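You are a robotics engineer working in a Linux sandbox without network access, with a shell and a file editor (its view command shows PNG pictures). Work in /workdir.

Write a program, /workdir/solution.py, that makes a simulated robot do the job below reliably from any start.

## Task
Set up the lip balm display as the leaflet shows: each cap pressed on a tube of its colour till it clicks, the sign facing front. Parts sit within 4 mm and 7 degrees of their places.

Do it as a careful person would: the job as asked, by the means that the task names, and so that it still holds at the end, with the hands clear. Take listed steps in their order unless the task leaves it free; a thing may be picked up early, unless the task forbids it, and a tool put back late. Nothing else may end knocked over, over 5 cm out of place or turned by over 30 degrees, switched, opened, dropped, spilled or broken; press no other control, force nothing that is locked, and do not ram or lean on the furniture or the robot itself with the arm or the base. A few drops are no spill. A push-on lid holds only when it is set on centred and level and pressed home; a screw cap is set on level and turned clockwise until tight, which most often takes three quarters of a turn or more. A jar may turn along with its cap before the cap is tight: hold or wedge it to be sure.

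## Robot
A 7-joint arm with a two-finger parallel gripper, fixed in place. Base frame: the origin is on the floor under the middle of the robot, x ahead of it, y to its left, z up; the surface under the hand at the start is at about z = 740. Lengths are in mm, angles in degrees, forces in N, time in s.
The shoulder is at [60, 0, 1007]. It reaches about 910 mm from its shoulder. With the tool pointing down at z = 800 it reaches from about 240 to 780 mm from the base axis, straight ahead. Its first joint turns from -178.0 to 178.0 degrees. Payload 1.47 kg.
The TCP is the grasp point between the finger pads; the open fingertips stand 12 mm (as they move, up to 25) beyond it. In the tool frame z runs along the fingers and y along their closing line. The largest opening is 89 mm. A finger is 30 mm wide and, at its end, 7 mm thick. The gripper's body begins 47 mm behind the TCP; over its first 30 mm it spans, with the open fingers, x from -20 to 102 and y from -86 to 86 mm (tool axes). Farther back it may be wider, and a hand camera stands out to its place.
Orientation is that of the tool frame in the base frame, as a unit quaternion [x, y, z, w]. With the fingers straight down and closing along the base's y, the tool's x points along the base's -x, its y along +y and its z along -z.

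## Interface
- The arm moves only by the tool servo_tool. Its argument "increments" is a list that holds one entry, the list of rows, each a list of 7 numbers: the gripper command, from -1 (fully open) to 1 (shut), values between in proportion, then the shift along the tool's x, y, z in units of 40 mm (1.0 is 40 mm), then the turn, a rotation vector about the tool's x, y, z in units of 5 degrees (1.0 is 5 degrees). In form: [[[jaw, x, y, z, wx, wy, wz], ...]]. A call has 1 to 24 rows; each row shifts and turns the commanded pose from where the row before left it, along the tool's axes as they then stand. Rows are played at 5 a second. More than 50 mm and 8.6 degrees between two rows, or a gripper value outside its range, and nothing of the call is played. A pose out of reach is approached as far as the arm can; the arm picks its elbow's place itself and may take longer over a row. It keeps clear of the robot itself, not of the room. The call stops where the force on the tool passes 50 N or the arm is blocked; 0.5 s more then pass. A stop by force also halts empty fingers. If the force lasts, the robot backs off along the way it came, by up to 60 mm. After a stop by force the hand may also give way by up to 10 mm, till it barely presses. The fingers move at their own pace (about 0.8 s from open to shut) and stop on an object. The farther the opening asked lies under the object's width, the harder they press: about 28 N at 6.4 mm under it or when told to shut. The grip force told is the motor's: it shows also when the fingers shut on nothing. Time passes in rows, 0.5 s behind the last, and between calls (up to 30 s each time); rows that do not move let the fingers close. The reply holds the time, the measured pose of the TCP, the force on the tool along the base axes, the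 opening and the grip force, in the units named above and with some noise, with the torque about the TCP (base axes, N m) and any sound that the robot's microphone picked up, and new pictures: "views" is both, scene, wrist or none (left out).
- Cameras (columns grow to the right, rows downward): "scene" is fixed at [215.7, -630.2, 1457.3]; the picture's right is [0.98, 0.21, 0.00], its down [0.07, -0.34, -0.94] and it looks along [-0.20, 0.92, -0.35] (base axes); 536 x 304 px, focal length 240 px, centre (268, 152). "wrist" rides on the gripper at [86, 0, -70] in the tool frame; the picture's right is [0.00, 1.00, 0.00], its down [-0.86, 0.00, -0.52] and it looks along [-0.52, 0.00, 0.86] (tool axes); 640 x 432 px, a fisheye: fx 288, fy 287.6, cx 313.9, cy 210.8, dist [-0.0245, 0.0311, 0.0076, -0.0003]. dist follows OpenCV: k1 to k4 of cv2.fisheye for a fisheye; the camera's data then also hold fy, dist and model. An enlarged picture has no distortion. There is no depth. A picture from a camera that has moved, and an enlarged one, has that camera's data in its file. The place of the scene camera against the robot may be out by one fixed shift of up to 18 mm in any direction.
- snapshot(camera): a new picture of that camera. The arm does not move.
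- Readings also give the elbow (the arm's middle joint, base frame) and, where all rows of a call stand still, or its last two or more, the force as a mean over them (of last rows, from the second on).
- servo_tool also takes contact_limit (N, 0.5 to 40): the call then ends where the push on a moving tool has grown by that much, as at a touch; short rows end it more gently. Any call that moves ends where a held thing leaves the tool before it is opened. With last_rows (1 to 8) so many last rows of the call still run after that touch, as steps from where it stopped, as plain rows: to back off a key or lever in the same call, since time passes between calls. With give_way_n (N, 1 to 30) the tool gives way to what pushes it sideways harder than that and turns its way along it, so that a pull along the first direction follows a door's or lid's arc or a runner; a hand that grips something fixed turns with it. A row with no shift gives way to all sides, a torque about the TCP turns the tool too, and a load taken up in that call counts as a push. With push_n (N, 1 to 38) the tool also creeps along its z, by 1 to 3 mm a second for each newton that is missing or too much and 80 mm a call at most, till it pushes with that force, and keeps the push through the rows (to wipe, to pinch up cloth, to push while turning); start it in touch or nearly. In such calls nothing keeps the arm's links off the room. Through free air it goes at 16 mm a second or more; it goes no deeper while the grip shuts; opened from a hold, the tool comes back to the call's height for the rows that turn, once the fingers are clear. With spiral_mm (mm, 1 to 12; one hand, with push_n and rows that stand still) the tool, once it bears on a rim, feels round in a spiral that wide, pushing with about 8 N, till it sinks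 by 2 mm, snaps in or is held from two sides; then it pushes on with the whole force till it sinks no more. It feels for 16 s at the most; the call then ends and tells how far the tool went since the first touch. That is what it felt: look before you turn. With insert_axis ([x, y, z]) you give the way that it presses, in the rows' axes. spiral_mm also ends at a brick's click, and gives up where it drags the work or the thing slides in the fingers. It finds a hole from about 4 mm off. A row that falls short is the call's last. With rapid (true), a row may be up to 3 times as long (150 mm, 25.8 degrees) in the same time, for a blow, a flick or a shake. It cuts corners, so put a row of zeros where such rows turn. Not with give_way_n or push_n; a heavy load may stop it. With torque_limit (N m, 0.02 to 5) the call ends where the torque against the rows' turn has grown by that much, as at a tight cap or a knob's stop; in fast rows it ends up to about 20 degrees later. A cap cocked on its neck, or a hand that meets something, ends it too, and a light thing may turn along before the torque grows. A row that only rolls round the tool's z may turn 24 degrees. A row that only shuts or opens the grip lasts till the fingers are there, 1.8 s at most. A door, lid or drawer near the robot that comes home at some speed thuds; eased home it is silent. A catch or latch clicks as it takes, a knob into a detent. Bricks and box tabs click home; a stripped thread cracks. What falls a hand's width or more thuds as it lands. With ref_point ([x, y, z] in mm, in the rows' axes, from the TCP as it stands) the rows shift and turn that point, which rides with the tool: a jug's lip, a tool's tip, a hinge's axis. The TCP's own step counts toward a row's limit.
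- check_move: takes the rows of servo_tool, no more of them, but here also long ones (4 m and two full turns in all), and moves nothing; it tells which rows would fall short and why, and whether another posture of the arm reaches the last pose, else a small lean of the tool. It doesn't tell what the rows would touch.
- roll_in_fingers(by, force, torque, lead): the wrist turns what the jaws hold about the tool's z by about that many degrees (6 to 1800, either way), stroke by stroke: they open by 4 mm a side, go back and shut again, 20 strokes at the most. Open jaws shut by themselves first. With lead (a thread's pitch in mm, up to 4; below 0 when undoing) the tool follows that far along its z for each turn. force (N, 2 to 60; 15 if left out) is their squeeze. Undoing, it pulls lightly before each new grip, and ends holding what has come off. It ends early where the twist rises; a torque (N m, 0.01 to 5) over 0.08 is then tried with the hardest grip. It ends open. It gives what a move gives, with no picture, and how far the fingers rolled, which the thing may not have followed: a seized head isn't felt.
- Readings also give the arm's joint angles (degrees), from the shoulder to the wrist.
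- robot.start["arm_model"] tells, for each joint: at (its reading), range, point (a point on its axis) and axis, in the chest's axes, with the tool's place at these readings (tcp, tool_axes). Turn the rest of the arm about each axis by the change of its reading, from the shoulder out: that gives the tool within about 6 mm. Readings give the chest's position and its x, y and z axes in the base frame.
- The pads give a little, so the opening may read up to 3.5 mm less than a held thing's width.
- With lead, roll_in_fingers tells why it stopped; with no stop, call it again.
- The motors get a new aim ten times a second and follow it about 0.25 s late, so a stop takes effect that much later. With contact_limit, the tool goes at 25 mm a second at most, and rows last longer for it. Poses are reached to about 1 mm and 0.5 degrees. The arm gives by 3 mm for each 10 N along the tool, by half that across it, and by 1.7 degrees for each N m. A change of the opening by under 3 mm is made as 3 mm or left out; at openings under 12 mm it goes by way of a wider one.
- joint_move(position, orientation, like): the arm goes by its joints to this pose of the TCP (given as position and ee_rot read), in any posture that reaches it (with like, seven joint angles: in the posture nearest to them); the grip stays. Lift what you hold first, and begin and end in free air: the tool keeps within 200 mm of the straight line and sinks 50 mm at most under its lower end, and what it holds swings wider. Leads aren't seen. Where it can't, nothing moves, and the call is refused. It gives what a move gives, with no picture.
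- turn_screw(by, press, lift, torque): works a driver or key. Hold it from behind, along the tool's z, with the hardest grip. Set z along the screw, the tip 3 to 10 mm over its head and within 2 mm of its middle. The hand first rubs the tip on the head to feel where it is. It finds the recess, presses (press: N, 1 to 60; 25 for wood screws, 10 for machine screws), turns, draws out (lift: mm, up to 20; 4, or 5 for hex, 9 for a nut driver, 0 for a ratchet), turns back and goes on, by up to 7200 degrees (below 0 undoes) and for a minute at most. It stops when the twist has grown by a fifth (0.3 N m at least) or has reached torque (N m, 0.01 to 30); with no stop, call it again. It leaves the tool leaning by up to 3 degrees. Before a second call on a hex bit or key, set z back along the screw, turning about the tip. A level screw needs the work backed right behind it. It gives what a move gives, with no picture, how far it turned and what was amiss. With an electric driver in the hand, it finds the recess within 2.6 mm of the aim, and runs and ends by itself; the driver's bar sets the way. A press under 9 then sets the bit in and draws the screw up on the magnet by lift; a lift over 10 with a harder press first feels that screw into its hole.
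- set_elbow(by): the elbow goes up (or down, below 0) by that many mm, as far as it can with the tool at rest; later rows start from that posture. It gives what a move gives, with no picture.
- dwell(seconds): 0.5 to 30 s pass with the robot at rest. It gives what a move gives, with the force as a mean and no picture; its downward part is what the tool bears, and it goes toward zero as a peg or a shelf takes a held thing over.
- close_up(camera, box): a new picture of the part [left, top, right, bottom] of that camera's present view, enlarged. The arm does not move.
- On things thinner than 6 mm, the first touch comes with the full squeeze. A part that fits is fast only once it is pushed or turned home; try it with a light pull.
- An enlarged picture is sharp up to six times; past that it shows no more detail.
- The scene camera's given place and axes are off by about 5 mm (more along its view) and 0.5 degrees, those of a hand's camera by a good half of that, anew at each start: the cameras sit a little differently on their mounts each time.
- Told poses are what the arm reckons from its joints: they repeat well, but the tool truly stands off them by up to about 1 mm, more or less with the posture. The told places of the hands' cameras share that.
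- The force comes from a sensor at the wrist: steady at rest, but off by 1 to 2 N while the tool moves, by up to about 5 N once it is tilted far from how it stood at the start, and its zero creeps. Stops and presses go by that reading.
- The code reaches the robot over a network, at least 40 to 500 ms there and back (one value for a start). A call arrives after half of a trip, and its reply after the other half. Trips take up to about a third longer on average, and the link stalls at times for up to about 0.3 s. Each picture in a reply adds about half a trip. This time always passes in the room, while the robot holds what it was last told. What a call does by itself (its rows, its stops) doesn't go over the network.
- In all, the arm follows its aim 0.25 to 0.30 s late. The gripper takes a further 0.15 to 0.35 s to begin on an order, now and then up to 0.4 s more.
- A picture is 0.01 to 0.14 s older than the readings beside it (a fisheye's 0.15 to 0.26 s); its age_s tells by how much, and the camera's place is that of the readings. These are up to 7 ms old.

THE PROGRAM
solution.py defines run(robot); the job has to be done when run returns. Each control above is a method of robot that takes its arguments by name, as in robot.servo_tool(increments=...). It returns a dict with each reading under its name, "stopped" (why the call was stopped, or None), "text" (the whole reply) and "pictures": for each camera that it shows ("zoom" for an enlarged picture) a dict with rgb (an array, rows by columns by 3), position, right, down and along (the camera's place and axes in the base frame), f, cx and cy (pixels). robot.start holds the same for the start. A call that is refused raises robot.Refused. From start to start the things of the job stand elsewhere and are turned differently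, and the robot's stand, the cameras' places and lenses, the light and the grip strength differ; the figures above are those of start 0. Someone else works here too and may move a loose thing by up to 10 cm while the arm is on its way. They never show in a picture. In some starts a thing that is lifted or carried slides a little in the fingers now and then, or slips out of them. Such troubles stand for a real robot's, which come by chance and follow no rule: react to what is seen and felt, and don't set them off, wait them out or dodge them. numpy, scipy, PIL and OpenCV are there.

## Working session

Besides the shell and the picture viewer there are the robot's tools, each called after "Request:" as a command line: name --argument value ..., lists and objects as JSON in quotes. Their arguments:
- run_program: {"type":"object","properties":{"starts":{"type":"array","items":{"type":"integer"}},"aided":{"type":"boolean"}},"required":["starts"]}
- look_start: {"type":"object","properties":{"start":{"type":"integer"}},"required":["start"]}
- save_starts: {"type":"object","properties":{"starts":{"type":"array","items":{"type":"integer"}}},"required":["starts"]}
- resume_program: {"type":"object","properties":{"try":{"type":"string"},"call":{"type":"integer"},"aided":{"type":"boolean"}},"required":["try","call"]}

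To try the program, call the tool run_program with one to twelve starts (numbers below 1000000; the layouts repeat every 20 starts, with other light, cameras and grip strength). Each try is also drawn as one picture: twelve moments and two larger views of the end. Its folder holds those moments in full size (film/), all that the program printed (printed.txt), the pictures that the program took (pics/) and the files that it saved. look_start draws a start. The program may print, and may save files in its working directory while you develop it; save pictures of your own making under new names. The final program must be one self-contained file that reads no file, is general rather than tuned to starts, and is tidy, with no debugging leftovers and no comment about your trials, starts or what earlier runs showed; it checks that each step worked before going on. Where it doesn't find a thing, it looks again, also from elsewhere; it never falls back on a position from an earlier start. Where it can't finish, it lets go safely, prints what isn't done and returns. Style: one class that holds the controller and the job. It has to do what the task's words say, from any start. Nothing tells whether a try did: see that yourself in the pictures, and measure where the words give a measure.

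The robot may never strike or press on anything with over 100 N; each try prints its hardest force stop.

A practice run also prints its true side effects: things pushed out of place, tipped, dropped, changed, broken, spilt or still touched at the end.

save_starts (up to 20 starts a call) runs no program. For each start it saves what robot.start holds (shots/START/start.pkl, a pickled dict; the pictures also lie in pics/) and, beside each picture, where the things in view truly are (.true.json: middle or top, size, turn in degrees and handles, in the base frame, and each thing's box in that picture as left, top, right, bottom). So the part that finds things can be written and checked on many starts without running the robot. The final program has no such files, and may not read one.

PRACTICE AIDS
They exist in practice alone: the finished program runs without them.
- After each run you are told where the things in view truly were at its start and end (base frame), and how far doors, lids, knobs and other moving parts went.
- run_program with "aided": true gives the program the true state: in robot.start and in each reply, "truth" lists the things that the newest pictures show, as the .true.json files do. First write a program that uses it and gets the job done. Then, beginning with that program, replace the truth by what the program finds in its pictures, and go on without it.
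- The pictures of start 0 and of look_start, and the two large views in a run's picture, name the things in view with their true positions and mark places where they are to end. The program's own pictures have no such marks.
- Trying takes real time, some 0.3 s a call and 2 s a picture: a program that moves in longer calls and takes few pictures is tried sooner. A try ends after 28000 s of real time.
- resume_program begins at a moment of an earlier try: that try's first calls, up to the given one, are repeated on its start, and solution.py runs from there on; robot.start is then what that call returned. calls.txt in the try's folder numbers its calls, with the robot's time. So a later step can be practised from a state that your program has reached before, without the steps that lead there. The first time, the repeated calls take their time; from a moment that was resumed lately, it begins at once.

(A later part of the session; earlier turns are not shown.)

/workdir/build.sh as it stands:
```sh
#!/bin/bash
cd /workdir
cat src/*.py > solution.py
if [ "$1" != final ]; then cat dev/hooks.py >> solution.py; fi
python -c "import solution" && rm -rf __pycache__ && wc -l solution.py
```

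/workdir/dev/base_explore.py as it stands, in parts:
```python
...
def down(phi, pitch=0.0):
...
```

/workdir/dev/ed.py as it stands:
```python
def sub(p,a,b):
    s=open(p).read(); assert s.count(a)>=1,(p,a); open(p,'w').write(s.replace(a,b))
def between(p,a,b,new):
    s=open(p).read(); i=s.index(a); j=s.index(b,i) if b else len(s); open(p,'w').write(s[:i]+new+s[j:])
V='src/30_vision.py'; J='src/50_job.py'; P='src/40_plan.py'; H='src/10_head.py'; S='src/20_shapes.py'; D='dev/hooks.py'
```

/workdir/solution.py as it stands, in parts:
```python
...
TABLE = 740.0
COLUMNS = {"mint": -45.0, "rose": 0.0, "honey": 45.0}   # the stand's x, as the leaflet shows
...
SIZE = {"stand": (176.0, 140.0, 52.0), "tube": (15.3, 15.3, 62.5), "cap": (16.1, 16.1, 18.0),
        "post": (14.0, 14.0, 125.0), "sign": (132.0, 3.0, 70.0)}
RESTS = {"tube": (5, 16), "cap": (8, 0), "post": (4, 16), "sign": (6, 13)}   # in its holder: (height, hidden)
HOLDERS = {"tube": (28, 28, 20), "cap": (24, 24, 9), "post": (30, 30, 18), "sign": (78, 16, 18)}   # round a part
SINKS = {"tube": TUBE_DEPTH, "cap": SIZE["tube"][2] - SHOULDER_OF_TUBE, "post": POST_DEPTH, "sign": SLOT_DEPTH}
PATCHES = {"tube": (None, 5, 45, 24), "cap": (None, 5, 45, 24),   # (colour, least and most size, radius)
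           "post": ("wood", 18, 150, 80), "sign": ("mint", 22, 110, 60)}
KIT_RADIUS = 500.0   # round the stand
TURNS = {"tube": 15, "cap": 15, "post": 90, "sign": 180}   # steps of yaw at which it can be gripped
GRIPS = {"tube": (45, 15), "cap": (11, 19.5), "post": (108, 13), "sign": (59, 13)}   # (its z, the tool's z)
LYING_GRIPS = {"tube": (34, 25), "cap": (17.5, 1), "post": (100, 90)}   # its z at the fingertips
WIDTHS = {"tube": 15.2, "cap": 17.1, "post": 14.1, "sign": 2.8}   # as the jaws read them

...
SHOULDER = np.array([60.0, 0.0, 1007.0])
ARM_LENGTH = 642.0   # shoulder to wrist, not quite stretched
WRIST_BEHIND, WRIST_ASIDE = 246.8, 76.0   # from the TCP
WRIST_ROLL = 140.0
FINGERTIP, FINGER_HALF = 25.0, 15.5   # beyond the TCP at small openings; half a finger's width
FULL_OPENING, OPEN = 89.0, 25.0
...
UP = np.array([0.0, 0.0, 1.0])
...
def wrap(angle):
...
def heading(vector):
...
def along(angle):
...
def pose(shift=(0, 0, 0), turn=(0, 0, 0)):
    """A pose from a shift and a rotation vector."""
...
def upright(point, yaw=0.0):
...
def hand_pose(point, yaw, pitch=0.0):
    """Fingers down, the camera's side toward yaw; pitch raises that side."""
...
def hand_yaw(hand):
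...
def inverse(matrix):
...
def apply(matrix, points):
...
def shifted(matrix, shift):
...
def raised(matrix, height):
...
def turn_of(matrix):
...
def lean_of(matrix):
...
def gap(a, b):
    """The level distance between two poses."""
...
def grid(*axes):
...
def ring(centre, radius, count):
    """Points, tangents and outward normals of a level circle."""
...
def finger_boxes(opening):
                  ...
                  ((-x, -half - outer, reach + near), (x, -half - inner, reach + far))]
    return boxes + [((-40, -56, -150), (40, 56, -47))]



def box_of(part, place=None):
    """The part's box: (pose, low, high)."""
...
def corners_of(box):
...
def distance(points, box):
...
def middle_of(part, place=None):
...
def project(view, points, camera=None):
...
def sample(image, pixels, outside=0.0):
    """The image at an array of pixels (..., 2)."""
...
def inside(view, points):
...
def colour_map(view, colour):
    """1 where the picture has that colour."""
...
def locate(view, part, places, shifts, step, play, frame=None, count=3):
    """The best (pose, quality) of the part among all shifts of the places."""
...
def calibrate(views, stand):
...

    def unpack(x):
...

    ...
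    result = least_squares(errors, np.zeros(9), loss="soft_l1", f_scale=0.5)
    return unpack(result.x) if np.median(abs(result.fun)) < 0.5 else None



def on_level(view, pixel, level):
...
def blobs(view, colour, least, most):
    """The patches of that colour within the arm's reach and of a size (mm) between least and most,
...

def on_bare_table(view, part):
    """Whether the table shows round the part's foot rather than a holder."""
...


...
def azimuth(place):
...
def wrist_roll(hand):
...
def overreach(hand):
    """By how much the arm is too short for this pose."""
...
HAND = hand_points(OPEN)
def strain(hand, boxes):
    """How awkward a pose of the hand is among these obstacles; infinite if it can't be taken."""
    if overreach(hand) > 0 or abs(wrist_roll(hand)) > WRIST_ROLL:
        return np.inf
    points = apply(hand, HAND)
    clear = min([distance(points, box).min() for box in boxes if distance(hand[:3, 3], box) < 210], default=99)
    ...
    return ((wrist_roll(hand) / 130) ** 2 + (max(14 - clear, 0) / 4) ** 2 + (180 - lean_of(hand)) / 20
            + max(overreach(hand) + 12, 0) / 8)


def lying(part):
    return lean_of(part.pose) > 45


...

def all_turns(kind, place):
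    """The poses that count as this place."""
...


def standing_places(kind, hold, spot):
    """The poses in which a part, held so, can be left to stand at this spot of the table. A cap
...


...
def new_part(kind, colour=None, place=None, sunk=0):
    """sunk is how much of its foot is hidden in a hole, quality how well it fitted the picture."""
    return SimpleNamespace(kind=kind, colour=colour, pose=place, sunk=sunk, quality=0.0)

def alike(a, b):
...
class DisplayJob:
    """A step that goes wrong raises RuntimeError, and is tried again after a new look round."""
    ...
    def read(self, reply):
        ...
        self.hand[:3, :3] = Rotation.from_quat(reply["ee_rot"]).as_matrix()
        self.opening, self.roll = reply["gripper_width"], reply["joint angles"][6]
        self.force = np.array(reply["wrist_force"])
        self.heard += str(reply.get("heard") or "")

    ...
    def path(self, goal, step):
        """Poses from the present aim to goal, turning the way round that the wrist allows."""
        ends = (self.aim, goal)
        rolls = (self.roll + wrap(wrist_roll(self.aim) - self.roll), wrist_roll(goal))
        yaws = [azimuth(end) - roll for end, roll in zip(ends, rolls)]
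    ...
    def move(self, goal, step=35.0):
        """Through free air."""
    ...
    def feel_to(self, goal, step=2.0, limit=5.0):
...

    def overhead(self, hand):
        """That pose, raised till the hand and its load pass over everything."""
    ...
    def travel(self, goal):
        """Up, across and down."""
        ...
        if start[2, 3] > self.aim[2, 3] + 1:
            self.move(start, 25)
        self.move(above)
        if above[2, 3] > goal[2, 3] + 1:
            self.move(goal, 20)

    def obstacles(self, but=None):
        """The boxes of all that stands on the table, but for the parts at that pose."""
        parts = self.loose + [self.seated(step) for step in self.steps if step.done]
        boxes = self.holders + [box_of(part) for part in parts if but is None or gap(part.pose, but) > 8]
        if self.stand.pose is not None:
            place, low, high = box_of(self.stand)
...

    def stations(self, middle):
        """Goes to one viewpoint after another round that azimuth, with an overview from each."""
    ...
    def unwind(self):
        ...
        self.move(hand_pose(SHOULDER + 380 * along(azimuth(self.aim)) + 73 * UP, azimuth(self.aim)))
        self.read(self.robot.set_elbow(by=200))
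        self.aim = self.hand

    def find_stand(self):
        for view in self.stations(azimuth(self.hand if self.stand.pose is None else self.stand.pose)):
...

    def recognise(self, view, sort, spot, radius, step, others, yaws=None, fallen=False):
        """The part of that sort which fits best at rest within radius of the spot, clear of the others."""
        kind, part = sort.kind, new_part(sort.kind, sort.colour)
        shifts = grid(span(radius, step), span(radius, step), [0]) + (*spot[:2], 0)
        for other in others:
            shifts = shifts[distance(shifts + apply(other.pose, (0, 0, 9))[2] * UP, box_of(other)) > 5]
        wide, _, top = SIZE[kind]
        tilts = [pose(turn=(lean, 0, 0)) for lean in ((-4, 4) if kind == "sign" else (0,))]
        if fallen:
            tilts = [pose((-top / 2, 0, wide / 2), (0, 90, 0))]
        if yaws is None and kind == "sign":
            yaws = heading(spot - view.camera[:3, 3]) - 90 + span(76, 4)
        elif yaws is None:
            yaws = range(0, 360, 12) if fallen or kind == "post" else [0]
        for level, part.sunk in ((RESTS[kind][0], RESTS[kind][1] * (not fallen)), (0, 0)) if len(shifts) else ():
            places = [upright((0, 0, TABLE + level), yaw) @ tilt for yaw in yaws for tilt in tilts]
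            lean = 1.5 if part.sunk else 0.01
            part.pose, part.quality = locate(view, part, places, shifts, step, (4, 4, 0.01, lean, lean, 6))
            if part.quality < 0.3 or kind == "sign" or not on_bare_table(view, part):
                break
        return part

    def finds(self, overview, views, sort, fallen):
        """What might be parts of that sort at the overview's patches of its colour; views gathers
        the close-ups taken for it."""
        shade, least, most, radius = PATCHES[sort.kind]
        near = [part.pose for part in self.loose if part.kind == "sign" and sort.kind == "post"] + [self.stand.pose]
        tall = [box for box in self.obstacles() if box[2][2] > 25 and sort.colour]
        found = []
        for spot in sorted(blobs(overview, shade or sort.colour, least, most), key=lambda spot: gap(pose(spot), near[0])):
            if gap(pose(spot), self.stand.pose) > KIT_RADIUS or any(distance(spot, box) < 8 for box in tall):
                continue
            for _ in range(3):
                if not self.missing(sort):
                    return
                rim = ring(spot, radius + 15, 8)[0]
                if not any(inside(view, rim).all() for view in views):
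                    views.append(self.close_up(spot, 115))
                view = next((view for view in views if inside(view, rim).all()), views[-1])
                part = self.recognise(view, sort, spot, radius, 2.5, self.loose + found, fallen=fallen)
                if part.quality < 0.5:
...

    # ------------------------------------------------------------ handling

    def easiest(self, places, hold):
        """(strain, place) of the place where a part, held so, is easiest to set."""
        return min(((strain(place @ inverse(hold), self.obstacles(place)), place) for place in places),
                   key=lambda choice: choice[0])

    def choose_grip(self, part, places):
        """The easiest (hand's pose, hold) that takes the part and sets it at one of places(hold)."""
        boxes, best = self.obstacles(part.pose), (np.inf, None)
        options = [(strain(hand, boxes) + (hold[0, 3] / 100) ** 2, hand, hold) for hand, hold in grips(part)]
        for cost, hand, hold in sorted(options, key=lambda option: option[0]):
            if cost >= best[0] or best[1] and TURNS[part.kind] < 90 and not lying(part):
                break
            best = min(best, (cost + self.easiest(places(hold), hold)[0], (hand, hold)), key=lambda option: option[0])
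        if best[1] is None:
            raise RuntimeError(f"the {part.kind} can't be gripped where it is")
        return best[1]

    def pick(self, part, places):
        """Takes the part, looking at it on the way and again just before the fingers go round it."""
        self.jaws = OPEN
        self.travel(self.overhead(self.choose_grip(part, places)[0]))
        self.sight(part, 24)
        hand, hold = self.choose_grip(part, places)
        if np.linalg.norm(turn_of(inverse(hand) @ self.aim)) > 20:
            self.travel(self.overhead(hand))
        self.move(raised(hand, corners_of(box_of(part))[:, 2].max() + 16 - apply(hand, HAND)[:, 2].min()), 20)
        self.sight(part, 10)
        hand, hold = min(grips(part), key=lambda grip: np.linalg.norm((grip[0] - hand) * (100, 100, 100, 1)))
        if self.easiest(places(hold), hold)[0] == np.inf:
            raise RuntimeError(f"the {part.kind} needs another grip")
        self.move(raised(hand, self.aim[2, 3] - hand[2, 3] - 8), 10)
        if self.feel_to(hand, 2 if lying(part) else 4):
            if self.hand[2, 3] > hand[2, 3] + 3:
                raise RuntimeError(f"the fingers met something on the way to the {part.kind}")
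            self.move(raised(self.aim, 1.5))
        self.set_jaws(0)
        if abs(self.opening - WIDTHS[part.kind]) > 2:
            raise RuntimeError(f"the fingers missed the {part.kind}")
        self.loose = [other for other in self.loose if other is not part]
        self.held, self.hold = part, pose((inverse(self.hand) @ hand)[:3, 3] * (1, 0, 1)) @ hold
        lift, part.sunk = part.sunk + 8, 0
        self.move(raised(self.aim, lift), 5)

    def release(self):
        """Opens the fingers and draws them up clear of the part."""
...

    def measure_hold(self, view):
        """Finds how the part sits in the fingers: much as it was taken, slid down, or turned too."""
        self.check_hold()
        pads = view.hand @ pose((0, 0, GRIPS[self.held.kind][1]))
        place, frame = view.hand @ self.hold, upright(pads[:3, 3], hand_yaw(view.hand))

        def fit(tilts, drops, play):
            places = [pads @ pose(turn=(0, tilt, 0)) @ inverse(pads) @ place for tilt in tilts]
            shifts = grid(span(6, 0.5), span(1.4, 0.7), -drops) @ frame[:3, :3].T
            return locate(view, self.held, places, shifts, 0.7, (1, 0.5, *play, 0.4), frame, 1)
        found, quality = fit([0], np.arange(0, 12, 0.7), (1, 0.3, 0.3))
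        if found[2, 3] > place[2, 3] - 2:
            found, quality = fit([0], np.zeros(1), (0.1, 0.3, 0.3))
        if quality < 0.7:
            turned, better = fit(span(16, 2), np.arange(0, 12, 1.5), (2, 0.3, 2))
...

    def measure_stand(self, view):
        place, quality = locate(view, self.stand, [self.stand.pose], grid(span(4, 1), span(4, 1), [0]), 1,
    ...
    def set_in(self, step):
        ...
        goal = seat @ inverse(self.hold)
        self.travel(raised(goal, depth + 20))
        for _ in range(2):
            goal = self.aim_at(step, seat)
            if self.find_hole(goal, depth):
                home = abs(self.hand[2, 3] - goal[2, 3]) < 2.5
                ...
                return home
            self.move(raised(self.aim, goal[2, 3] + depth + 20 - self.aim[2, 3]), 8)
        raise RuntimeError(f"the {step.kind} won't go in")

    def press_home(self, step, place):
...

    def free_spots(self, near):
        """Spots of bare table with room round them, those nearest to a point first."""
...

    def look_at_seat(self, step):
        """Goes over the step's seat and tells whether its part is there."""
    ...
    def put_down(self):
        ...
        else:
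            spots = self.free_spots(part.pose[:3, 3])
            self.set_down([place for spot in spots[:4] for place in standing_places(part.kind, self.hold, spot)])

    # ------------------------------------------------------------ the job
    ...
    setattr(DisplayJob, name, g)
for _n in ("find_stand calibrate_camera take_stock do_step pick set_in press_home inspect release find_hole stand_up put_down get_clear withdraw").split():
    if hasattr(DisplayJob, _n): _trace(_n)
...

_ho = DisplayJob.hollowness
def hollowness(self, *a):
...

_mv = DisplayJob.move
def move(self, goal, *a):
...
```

View /workdir/dev/out.png

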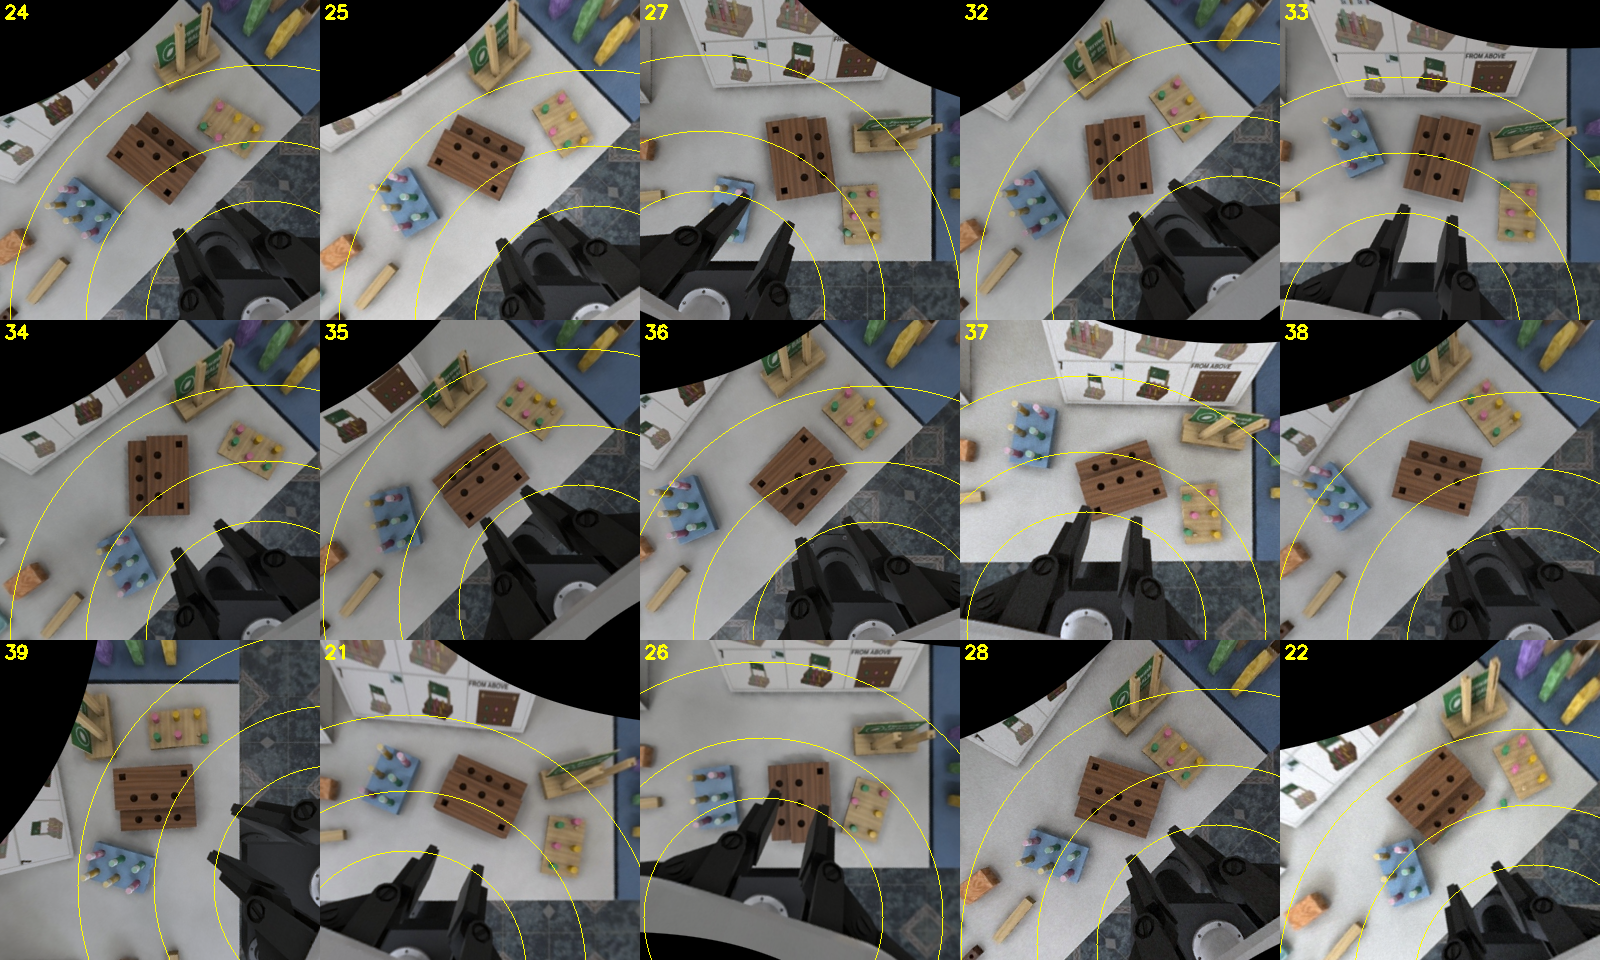

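```bash
cd /workdir && cp -r src /tmp/src_v2 && cat > /tmp/e.py <<'EOF'
exec(open('dev/ed.py').read())
# ---- constants
between(H,'RESTS = {','HOLDERS =','''RESTS = {"tube": ("blue", 5, 16), "cap": ("wood", 8, 0),   # in its holder: (its colour, foot's height, hidden)
         "post": ("wood", 4, 16), "sign": ("wood", 6, 13)}
GROUNDS = [("table", 0, 0), ("wood", 8, 0), ("blue", 20, 0), ("wood", 20, 0), ("brown", 30, 0), ("brown", 52, 0)]
''')
between(H,'LYING_GRIPS =','WIDTHS =','''LYING_GRIPS = {   # (the hand's yaw from its z, the hand's pitch, its z at the fingertips)
    "tube": ((0, -10, 40), (0, -25, 34), (180, 62, 32), (180, 48, 34), (0, 10, 25), (180, 0, 25), (180, 20, 25)),
    "cap": ((0, -10, 17.5), (180, 62, 1), (0, 10, 12), (180, 0, 9), (180, 20, 3)),
    "post": ((0, -10, 100), (0, -25, 95), (0, 10, 100), (180, 62, 90), (180, 45, 90), (180, 25, 95), (180, 0, 62))}
''')
sub(H,'ARM_LENGTH = 642.0   # shoulder to wrist, not quite stretched','ARM_LENGTH, ARM_FOLDED = 642.0, 200.0   # shoulder to wrist')
# ---- shapes
sub(S,'''    return boxes + [((-40, -56, -150), (40, 56, -47))]


''','''    return boxes + [((-40, -56, -150), (40, 56, -47))]

''')
open(S,'a').write('''

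def standing(part):
    return lean_of(part.pose) < 45


def lying(part):
    return 45 <= lean_of(part.pose) < 135


def laid(kind):
    """From a level frame on the ground under a lying part's middle, x along the part, to the part's frame."""
    return pose((-SIZE[kind][2] / 2, 0, SIZE[kind][0] / 2), (0, 90, 0))


def end_for_end(part):
    return part.pose @ pose((0, 0, SIZE[part.kind][2]), (180, 0, 0))


def ground_under(part):
    wide, _, top = SIZE[part.kind]
    return middle_of(part) - (wide if lying(part) else top) / 2 * UP
''')
# ---- vision
sub(V,'''    return unpack(result.x) if np.median(abs(result.fun)) < 0.5 else None


''','''    return unpack(result.x) if np.median(abs(result.fun)) < 0.5 else None

''')
between(V,'def on_bare_table(',None,'''def ground_share(view, colour, point, *radii):
    """How much of the level rings round the point shows that colour."""
    points = np.vstack([ring(point, radius, 24)[0] for radius in radii])
    return sample(colour_map(view, colour), project(view, points)).mean()


def hollowness(view, part, end):
    """How dark an end of the part (0 its foot, 1 its top) looks, as does a cap's mouth or a post's slot."""
    wide, _, top = SIZE[part.kind]
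    facing = wide / 2 * along(heading(apply(inverse(part.pose), view.camera[:3, 3])))
    face, flank = [sample(view.image, project(view, apply(part.pose, points))).mean(1) for points in (
        grid(span(4.5, 0.75), span(4.5, 0.75), [end * top]), facing + grid([0], [0], top / 2 + span(4, 1)))]
    if part.kind == "cap":
        return 1 - np.median(face) / np.median(flank)
    return 1 - np.percentile(face, 8) / np.percentile(face, 70)
''')
# ---- plan
sub(P,'''    if overreach(hand) > 0 or abs(wrist_roll(hand)) > WRIST_ROLL:
        return np.inf
''','''    unfolded = gap(hand @ pose((0, 0, -WRIST_BEHIND)), pose(SHOULDER)) - ARM_FOLDED
    if overreach(hand) > 0 or unfolded < 0 or abs(wrist_roll(hand)) > WRIST_ROLL:
        return np.inf
''')
sub(P,"+ max(overreach(hand) + 12, 0) / 8)","+ max(overreach(hand) + 12, 0) / 8 + max(60 - unfolded, 0) / 30)")
between(P,'def lying(part):','def all_turns(','''def low_grips(part):
    """The hand's poses that take a part which lies or stands on its head, with the fingertips at the ground."""
    ground, axis = ground_under(part), heading(part.pose[:3, 2])
    if lying(part):
        ways = [((at - SIZE[part.kind][2] / 2) * along(axis), axis + turn, pitch) for turn, pitch, at in LYING_GRIPS[part.kind]]
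    else:
        ways = [(8 * along(yaw), yaw, -10) for yaw in range(0, 360, 20)]
    return [hand_pose(ground + shift + (2.2 + FINGER_HALF * abs(np.sin(np.radians(pitch)))) * UP, yaw, pitch)
            @ pose((0, 0, -FINGERTIP)) for shift, yaw, pitch in ways]


def grips(part):
    """The ways to take the part: (how awkward it is in itself, the hand's pose, the part's pose in the hand)."""
    if not standing(part):
        return [(0, hand, inverse(hand) @ part.pose) for hand in low_grips(part)]
    (height, depth), is_sign, ways = GRIPS[part.kind], part.kind == "sign", []
    place = upright(part.pose[:3, 3], heading(part.pose[:3, 0]))
    for yaw, pitch, aside, lean in grid(np.arange(0, 360, TURNS[part.kind]), (0, 12, 24), span(1, 1),
                                        span(3.5 * is_sign, 3.5)):
        back = (FINGER_HALF + 8 * abs(aside)) * np.tan(np.radians(pitch)) * (part.kind == "cap")
        grip = hand_pose((0, 0, height), yaw, pitch) @ pose((aside * (20 if is_sign else 8), 0, -depth - back))
        ways.append((abs(aside) * (0.05 if is_sign else 5), place @ pose(turn=(lean, 0, 0)) @ grip, inverse(grip)))
    return ways


''')
between(P,'def standing_places(',None,'''def resting_places(part, hold, spot, on_end):
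    """The poses in which the part, held so, can be left at this spot of the table, on end or lying.
    A cap is left tilted, to keep the hand off the table, and tips the rest of the way by itself."""
    pitch = np.degrees(np.arctan2(hold[0, 2], -hold[2, 2]))
    if not on_end:
        pitch -= 90 * np.sign(pitch)
    elif part.kind == "cap" and (-30 < pitch < 82 or pitch > 150):
        pitch = np.clip(pitch, -12, 64)
    rolls = span(80, 20) if on_end else np.array([-110, -80, 80, 110])
    places = [hand_pose((0, 0, 0), yaw, pitch) @ hold for yaw in azimuth(pose(spot)) - rolls]
    rims = np.vstack([ring((0, 0, z), SIZE[part.kind][0] / 2, 12)[0] for z in (0, SIZE[part.kind][2])])
    return [shifted(place, spot - (*middle_of(part, place)[:2], apply(place, rims)[:, 2].min())) for place in places]
''')
# ---- job
sub(J,'''        self.opening, self.roll = reply["gripper_width"], reply["joint angles"][6]
        self.force = np.array(reply["wrist_force"])
''','''        self.opening, self.joints = reply["gripper_width"], reply["joint angles"]
''')
sub(J,"rolls = (self.roll + wrap(wrist_roll(self.aim) - self.roll), wrist_roll(goal))","rolls = (self.joints[6] + wrap(wrist_roll(self.aim) - self.joints[6]), wrist_roll(goal))")
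sub(J,'''    def overhead(self, hand):''','''    def lift_elbow(self):
        self.read(self.robot.set_elbow(by=200))
        self.aim = self.hand

    def overhead(self, hand):''')
sub(J,'''            self.move(start, 25)
        self.move(above)
''','''            self.move(start, 25)
        if abs(self.joints[2]) > 25:
            self.lift_elbow()
        self.move(above, 20 if self.held else 35)
''')
sub(J,'''        self.read(self.robot.set_elbow(by=200))
        self.aim = self.hand

    def find_stand''','''        self.lift_elbow()

    def find_stand''')
sub(J,'''    def obstacles(self, but=None):
        """The boxes of all that stands on the table, but for the parts at that pose."""
        parts = self.loose + [self.seated(step) for step in self.steps if step.done]
        boxes = self.holders + [box_of(part) for part in parts if but is None or gap(part.pose, but) > 8]
''','''    def parts(self):
        return self.loose + [self.seated(step) for step in self.steps if step.done]

    def obstacles(self, but=None):
        """The boxes of all that stands on the table, but for the parts at that pose."""
        boxes = self.holders + [box_of(part) for part in self.parts() if but is None or gap(part.pose, but) > 8]
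''')
sub(J,'''        parts = self.loose + [self.seated(step) for step in self.steps if step.done]
        if self.held:''','''        parts = self.parts()
        if self.held:''')
sub(J,'''    def stations(self, middle):''','''    def look_from(self, point, *sides):
        """Takes the camera to where it looks down at the point from about one of these headings."""
        hands = [(abs(turn) / 20, self.overhead(self.viewpoint(point, side + turn + back, 250, pitch)))
                 for side in sides for turn in span(40, 20) for back, pitch in ((0, 0), (180, 60))]
        self.travel(min(hands, key=lambda choice: choice[0] + strain(choice[1], []))[1])

    def stations(self, middle):''')
between(J,'    def recognise(','    # ------------------------------------------------------------ handling','''    def recognise(self, view, sort, spot, radius, step, others, yaws=None, fallen=False):
        """The part of that sort which fits best within radius of the spot, clear of the others. It may
        rest in its holder or on any ground that shows there; the spot is taken to be 25 mm over that."""
        kind, eye = sort.kind, view.camera[:3, 3]
        tilts = [laid(kind)] if fallen else [pose(turn=(lean, 0, 0)) for lean in ((-4, 4) if kind == "sign" else (0,))]
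        if yaws is None and kind == "sign":
            yaws = heading(spot - eye) - 90 + span(76, 4)
        elif yaws is None:
            yaws = range(0, 360, 12) if fallen or kind == "post" else [0]
        grounds = GROUNDS if fallen else [RESTS[kind]] + GROUNDS[:{"sign": 0, "post": 1}.get(kind)]
        best, merit = new_part(kind, sort.colour), 0
        for colour, level, sunk in dict.fromkeys(grounds):
            middle = eye + (spot - eye) * (TABLE + level + 25 - eye[2]) / (spot[2] - eye[2])
            shifts = grid(span(radius, step), span(radius, step), [0]) + (*middle[:2], 0)
            for other in others:
                shifts = shifts[distance(shifts + middle_of(other)[2] * UP, box_of(other)) > 5]
            if not len(shifts) or ground_share(view, colour, middle - (25 - sunk) * UP, 15, radius + 8) < 0.06:
                continue
            part, lean = new_part(kind, sort.colour, sunk=sunk), 1.5 if kind == "sign" else 0.01
            places = [upright((0, 0, TABLE + level), yaw) @ tilt for yaw in yaws for tilt in tilts]
            part.pose, part.quality = locate(view, part, places, shifts, step, (4, 4, 0.01, lean, lean, 6))
            share = ground_share(view, colour, ground_under(part) + sunk * UP, 14)
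            part.at_home = (colour, level, sunk) == RESTS[kind] and not fallen
            if part.quality + 0.3 * share + 0.05 * part.at_home > merit:
                best, merit = part, part.quality + 0.3 * share + 0.05 * part.at_home
            if merit > 1.05:
                break
        return best

    def finds(self, overview, views, sort, fallen, anywhere):
        """What might be parts of that sort at the overview's patches of its colour, on the stand and by
        other parts only if anywhere; views gathers the close-ups taken for it."""
        shade, least, most, radius = PATCHES[sort.kind]
        near = [part.pose for part in self.loose if part.kind == "sign" and sort.kind == "post"] + [self.stand.pose]
        tall = [box for box in self.obstacles() if box[2][2] > 25 and sort.colour and not anywhere]
        found = []
        for spot in sorted(blobs(overview, shade or sort.colour, least, most), key=lambda spot: gap(pose(spot), near[0])):
            if gap(pose(spot), self.stand.pose) > KIT_RADIUS or any(distance(spot, box) < 8 for box in tall):
                continue
            for _ in range(3):
                if not self.missing(sort):
                    return
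                rim = ring(spot, radius + 15, 8)[0]
                if not any(inside(view, rim).all() for view in views):
                    views.append(self.close_up(spot, 115))
                view = next((view for view in views if inside(view, rim).all()), views[-1])
                part = self.recognise(view, sort, spot, radius, 2.5, self.parts() + found, fallen=fallen)
                if part.quality < 0.5:
                    break
                found.append(part)
                yield part

    def take_stock(self):
        """Finds the loose parts, from one viewpoint after another till none is missing. A part that is
        astray or fits poorly counts once it has shown at the same place from two viewpoints."""
        self.loose, hunches = [], []
        sorts = [new_part(kind, colour) for kind in ("tube", "cap") for colour in COLUMNS] + [new_part("sign"), new_part("post")]
        for count, overview in enumerate(self.stations(azimuth(self.stand.pose))):
            views, earlier = [], list(hunches)
            for fallen, sort in [(False, sort) for sort in sorts] + [(True, sort) for sort in sorts if count and sort.kind != "sign"]:
                for part in self.finds(overview, views, sort, fallen, count > 0):
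                    twins = [other for other in earlier if alike(other, part) and lying(other) == fallen
                             and np.linalg.norm(middle_of(other) - middle_of(part)) < 3 + SIZE[part.kind][2] / 15]
                    if part.quality > 0.82 and part.at_home or any(part.quality + twin.quality > 1.3 for twin in twins):
                        self.loose.append(max(twins + [part], key=lambda part: part.quality))
                    else:
                        hunches.append(part)
            if not any(self.missing(sort) for sort in sorts):
                break
        for part in self.loose:
            place = upright((*part.pose[:2, 3], TABLE), heading(part.pose[:3, 0]))
            if part.at_home and all(gap(place, box[0]) > 8 for box in self.holders):
                self.holders.append((place, np.multiply(HOLDERS[part.kind], (-1, -1, 0)), HOLDERS[part.kind]))

    def sight(self, part, radius):
        """Looks at a loose part again and puts its pose right; gives the picture."""
        view = self.close_up(corners_of(box_of(part)), radius + 8)
        if lying(part):
            yaws = heading(part.pose[:3, 2]) + grid((0, 180) if part.kind == "tube" else (0,), span(radius, 6)).sum(1)
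        else:
            yaws = heading(part.pose[:3, 0]) + {"post": grid(range(0, 360, 90), span(6, 6)).sum(1),
                                                "sign": span(radius / 3, 2)}.get(part.kind, np.zeros(1))
        others = [other for other in self.parts() if other is not part]
        found = self.recognise(view, part, ground_under(part) + 25 * UP, radius, 1.5, others, yaws, lying(part))
        if found.quality < 0.6:
            raise RuntimeError(f"the {part.kind} is not where it was")
        part.pose, part.sunk = found.pose, found.sunk
        if part.kind == "cap" and standing(part) and hollowness(view, part, 1) > 0.35:
            part.pose = end_for_end(part)
        return view

''')
sub(J,'''    """sunk is how much of its foot is hidden in a hole, quality how well it fitted the picture."""
    return SimpleNamespace(kind=kind, colour=colour, pose=place, sunk=sunk, quality=0.0)''','''    """sunk is how much of its foot is hidden in a hole, quality how well it fitted the picture,
    at_home whether it was found in its holder."""
    return SimpleNamespace(kind=kind, colour=colour, pose=place, sunk=sunk, quality=0.0, at_home=False)''')
between(J,'    def easiest(','        self.move(raised(hand, self.aim[2, 3] - hand[2, 3] - 8), 10)','''    def easiest(self, places, hold):
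        """(strain, place) of the place where a part, held so, is easiest to set."""
        return min(((strain(place @ inverse(hold), self.obstacles(place)), place) for place in places),
                   key=lambda choice: choice[0], default=(np.inf, None))

    def choose_grip(self, part, places):
        """The easiest pose of the hand that takes the part and can set it at one of places(hold), or None."""
        boxes, least, best = self.obstacles(part.pose), np.inf, None
        options = [(cost + strain(hand, boxes), hand, hold) for cost, hand, hold in grips(part)]
        for cost, hand, hold in sorted(options, key=lambda option: option[0]):
            if cost >= least or best is not None and TURNS[part.kind] < 90 and not lying(part):
                break
            cost += self.easiest(places(hold), hold)[0]
            if cost < least:
                least, best = cost, hand
        return best

    def pick(self, part, places):
        """Takes the part, looking at it on the way and again just before the fingers go round it.
        Gives False instead if it turns out to stand the other way up."""
        self.jaws, was_standing, is_sign = OPEN, standing(part), part.kind == "sign"
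        hand = self.choose_grip(part, places)
        if hand is None or is_sign:
            self.look_from(middle_of(part), *(heading(part.pose[:3, 1]) + np.array([0, 180])))
        else:
            self.travel(self.overhead(hand))
        self.sight(part, 24)
        if standing(part) != was_standing:
            return False
        hand = self.choose_grip(part, places)
        if hand is None:
            raise RuntimeError(f"the {part.kind} can't be gripped where it is")
        if np.linalg.norm(turn_of(inverse(hand) @ self.aim)) > 20:
            self.travel(self.overhead(hand))
        self.move(raised(hand, corners_of(box_of(part))[:, 2].max() + 16 - apply(hand, HAND)[:, 2].min()), 20)
        self.sight(part, 3 if is_sign else 10)
        _, hand, hold = min(grips(part), key=lambda grip: np.linalg.norm((grip[1] - hand) * (100, 100, 100, 1)))
        if self.easiest(places(hold), hold)[0] == np.inf:
            raise RuntimeError(f"the {part.kind} needs another grip")
''')
sub(J,"if self.feel_to(hand, 2 if lying(part) else 4):","if self.feel_to(hand, 4 if standing(part) else 2):")
sub(J,'''        self.move(raised(self.aim, lift), 5)
''','''        self.move(raised(self.aim, lift), 5)
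        return True
''')
between(J,'    def measure_hold(','    def measure_stand(','''    def measure_hold(self, view):
        """Finds how the part sits in the fingers: much as it was taken, or slid down."""
        self.check_hold()
        place = view.hand @ self.hold
        frame = upright(apply(view.hand, (0, 0, GRIPS[self.held.kind][1])), hand_yaw(view.hand))
        for drops, play in ((np.arange(0, 12, 0.7), 1.0), (np.zeros(1), 0.1)):
            shifts = grid(span(6, 0.5), span(1.4, 0.7), -drops) @ frame[:3, :3].T
            found, quality = locate(view, self.held, [place], shifts, 0.7, (1, 0.5, play, 0.3, 0.3, 0.4), frame, 1)
            if found[2, 3] < place[2, 3] - 2:
                break
        self.hold = inverse(view.hand) @ found
        return quality

''')
sub(J,'''        self.travel(raised(goal, depth + 20))
        for _ in range(2):
            goal = self.aim_at(step, seat)
''','''        aside = -22 * self.stand.pose[:3, 1] * (step.kind == "sign")   # so that no post shows behind it
        self.travel(shifted(goal, (depth + 20) * UP + aside))
        for _ in range(2):
            goal = self.aim_at(step, seat)
''')
sub(J,'''            self.move(raised(self.aim, goal[2, 3] + depth + 20 - self.aim[2, 3]), 8)
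''','''            self.move(raised(self.aim, goal[2, 3] + depth + 20 - self.aim[2, 3]), 8)
            self.move(shifted(self.aim, aside))
''')
between(J,'    def free_spots(','    def look_at_seat(','''    def free_spots(self):
        """Some spots of bare table by the stand, those with the most room round them."""
        middle, views = self.stand.pose[:3, 3], []
        for roll in (-80, 80):
            self.travel(self.viewpoint(middle - 60 * along(azimuth(self.stand.pose)), azimuth(self.stand.pose) - roll, 380, 10))
            views.append(self.overview())
        spots = grid(span(260, 15), span(260, 15), [0]) + middle
        room = np.min([distance(spots, box) for box in self.obstacles()], 0)
        chosen = []
        for spot in spots[np.argsort(np.linalg.norm(spots - middle, axis=1) / 4 - np.minimum(room, 80))]:
            if (300 < gap(pose(spot), pose(SHOULDER)) < gap(self.stand.pose, pose(SHOULDER)) + 60
                    and all(np.linalg.norm(spot - other) > 55 for other in chosen)
                    and max(ground_share(view, "table", spot, 20, 30, 40) for view in views) > 0.92):
                chosen.append(spot)
        return chosen[:8]

    def room_at(self, spots, part, on_end):
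        """places(hold) for leaving the part at one of the spots, with the hand short of what is behind the stand."""
        outward, boxes = along(azimuth(self.stand.pose)), self.obstacles(part.pose)

        def fits(place, hold):
            line = apply(place, grid([0], [0], np.linspace(0, SIZE[part.kind][2], 8)))
            return ((apply(place @ inverse(hold), HAND) - self.stand.pose[:3, 3]) @ outward).max() < 130 \\
                and min(distance(line, box).min() for box in boxes) > 25
        return lambda hold: [place for spot in spots for place in resting_places(part, hold, spot, on_end) if fits(place, hold)]

    def set_down(self, places):
        """Lowers the held part at the easiest of these places till it rests, and lets go."""
        cost, place = self.easiest(places, self.hold)
        if cost == np.inf:
            raise RuntimeError(f"there is no room to set the {self.held.kind} down")
        goal = place @ inverse(self.hold)
        self.travel(self.overhead(goal))
        self.check_hold()
        if not self.feel_to(raised(goal, 6), 5):
            self.feel_to(raised(goal, -4), 1, 3)
        if self.hand[2, 3] > goal[2, 3] + 15:
            raise RuntimeError("something is in the way")
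        self.release()
        return place

    def look_at_ends(self, part):
        """Finds which way round a cap or a post lies."""
        hollows = []
        for end in (0, 1):
            self.look_from(apply(part.pose, (0, 0, end * SIZE[part.kind][2])), heading(part.pose[:3, 2]) + 180 * (1 - end))
            hollows.append(hollowness(self.sight(part, 18), part, end))
        if np.argmax(hollows) != (part.kind == "post"):
            part.pose = end_for_end(part)

    def stand_up(self, part):
        """Moves a part that lies or stands on its head to bare table, as far upright as one grip allows."""
        spots = self.free_spots()
        if lying(part) and part.kind != "tube":
            self.look_at_ends(part)
        places = self.room_at(spots, part, True)
        if self.choose_grip(part, places) is None:
            places = self.room_at(spots, part, False)
        if self.pick(part, places):
            part.pose = self.set_down(places(self.hold))
            spot = (*middle_of(part)[:2], TABLE)
            if standing(part):
                part.pose = upright(spot, heading(part.pose[:3, 0]))
            else:
                part.pose = upright(spot, heading(part.pose[:3, 2])) @ laid(part.kind)
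            self.loose.append(part)

    def fetch(self, step):
        """Takes a part for the step, a stray one first."""
        parts = [part for part in self.loose if alike(part, step)]
        if not parts:
            raise RuntimeError(f"no {step.kind} is in sight")
        part = min(parts, key=lambda part: (part.at_home, gap(part.pose, pose(SHOULDER))))
        for _ in range(5):
            if not standing(part):
                self.stand_up(part)
            elif self.pick(part, lambda hold: all_turns(step.kind, self.seated(step).pose)):
                return
        raise RuntimeError(f"the {step.kind} won't stand up")

''')
sub(J,'''            spots = self.free_spots(part.pose[:3, 3])
            self.set_down([place for spot in spots[:4] for place in standing_places(part.kind, self.hold, spot)])
''','''            spots = self.free_spots()
            self.set_down(self.room_at(spots, part, True)(self.hold) or self.room_at(spots, part, False)(self.hold))
''')
between(D,'_ho = DisplayJob.hollowness','_mv = DisplayJob.move','''_ho = hollowness
def hollowness(view, part, end):
    h = _ho(view, part, end); log("hollowness", f"v{view.n}", end, round(float(h), 2)); return h
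_cg = DisplayJob.choose_grip
def choose_grip(self, part, places):
    h = _cg(self, part, places)
    if not part.at_home: log("grip", "none" if h is None else f"{h[:3,3].round(0)} roll {wrist_roll(h):.0f} pitch {180-lean_of(h):.0f}*{np.sign(h[2,0]):.0f} strain {strain(h, self.obstacles(part.pose)):.1f}")
    return h
DisplayJob.choose_grip = choose_grip
_sd = DisplayJob.set_down
def set_down(self, places):
    c, p = self.easiest(places, self.hold)
    if p is not None:
        h = p @ inverse(self.hold); log("set_down", len(places), f"strain {c:.1f}", desc(p), f"roll {wrist_roll(h):.0f} pitch {180-lean_of(h):.0f}*{np.sign(h[2,0]):.0f}")
    return _sd(self, places)
DisplayJob.set_down = set_down

''')
sub(D,'stand_up put_down','stand_up look_at_ends free_spots lift_elbow put_down')
EOF
python /tmp/e.py && ./build.sh
cat > dev/drop.py <<'EOF'


# ================================================================ practice: simulated drops
import zlib
def _scenario(self):
    rng = np.random.default_rng(zlib.crc32(self.robot.start["pictures"]["wrist"]["rgb"].tobytes()))
    if not self.persist("looking round", self.prepare): return
    order = DROP_STEPS
    _fetch = DisplayJob.fetch
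    pending = set(DROP_AT)
    def fetch(self, step):
        _fetch(self, step)
        i = self.steps.index(step)
        if i in pending:
            pending.discard(i)
            goal = self.easiest(all_turns(step.kind, self.seated(step).pose), self.hold)[1] @ inverse(self.hold)
            a, b = self.overhead(self.aim), self.overhead(goal)
            self.move(a, 25)
            aims = self.path(b, 20); k = int(rng.uniform(0.1, 0.85) * len(aims))
            tilt = pose(turn=(0, rng.choice(DROP_TILTS), 0))
            if abs(turn_of(tilt)).max() > 0:
                self.move(aims[k] @ tilt); self.jaws = 40; self.play([self.aim] * 4)
            else:
                self.play(aims[:max(k - 3, 1)]); self.jaws = 40; self.play(aims[max(k - 3, 1):k + 3] or [self.aim])
            log("DROPPED", step.name, desc(self.hand)); self.jaws = OPEN
            raise RuntimeError("dropped on purpose")
    DisplayJob.fetch = fetch
    for i in order:
        step = self.steps[i]
        if not self.persist(step.name, self.do_step, step): print("FAILED", step.name); break
    self.persist("withdrawing", self.withdraw)
DisplayJob.run = _scenario
EOF
cat > build_drop.sh <<'EOF'
#!/bin/bash
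# usage: build_drop.sh "[steps]" "[drop at]" "[tilts]"
cd /workdir; ./build.sh; cat dev/drop.py >> solution.py; echo "DROP_STEPS, DROP_AT, DROP_TILTS = $1, $2, $3" >> solution.py
EOF
chmod +x build_drop.sh; ./build_drop.sh "[0,3]" "[0,3]" "[0,20,-20,35]"
```

```text
1387 solution.py
1387 solution.py
```

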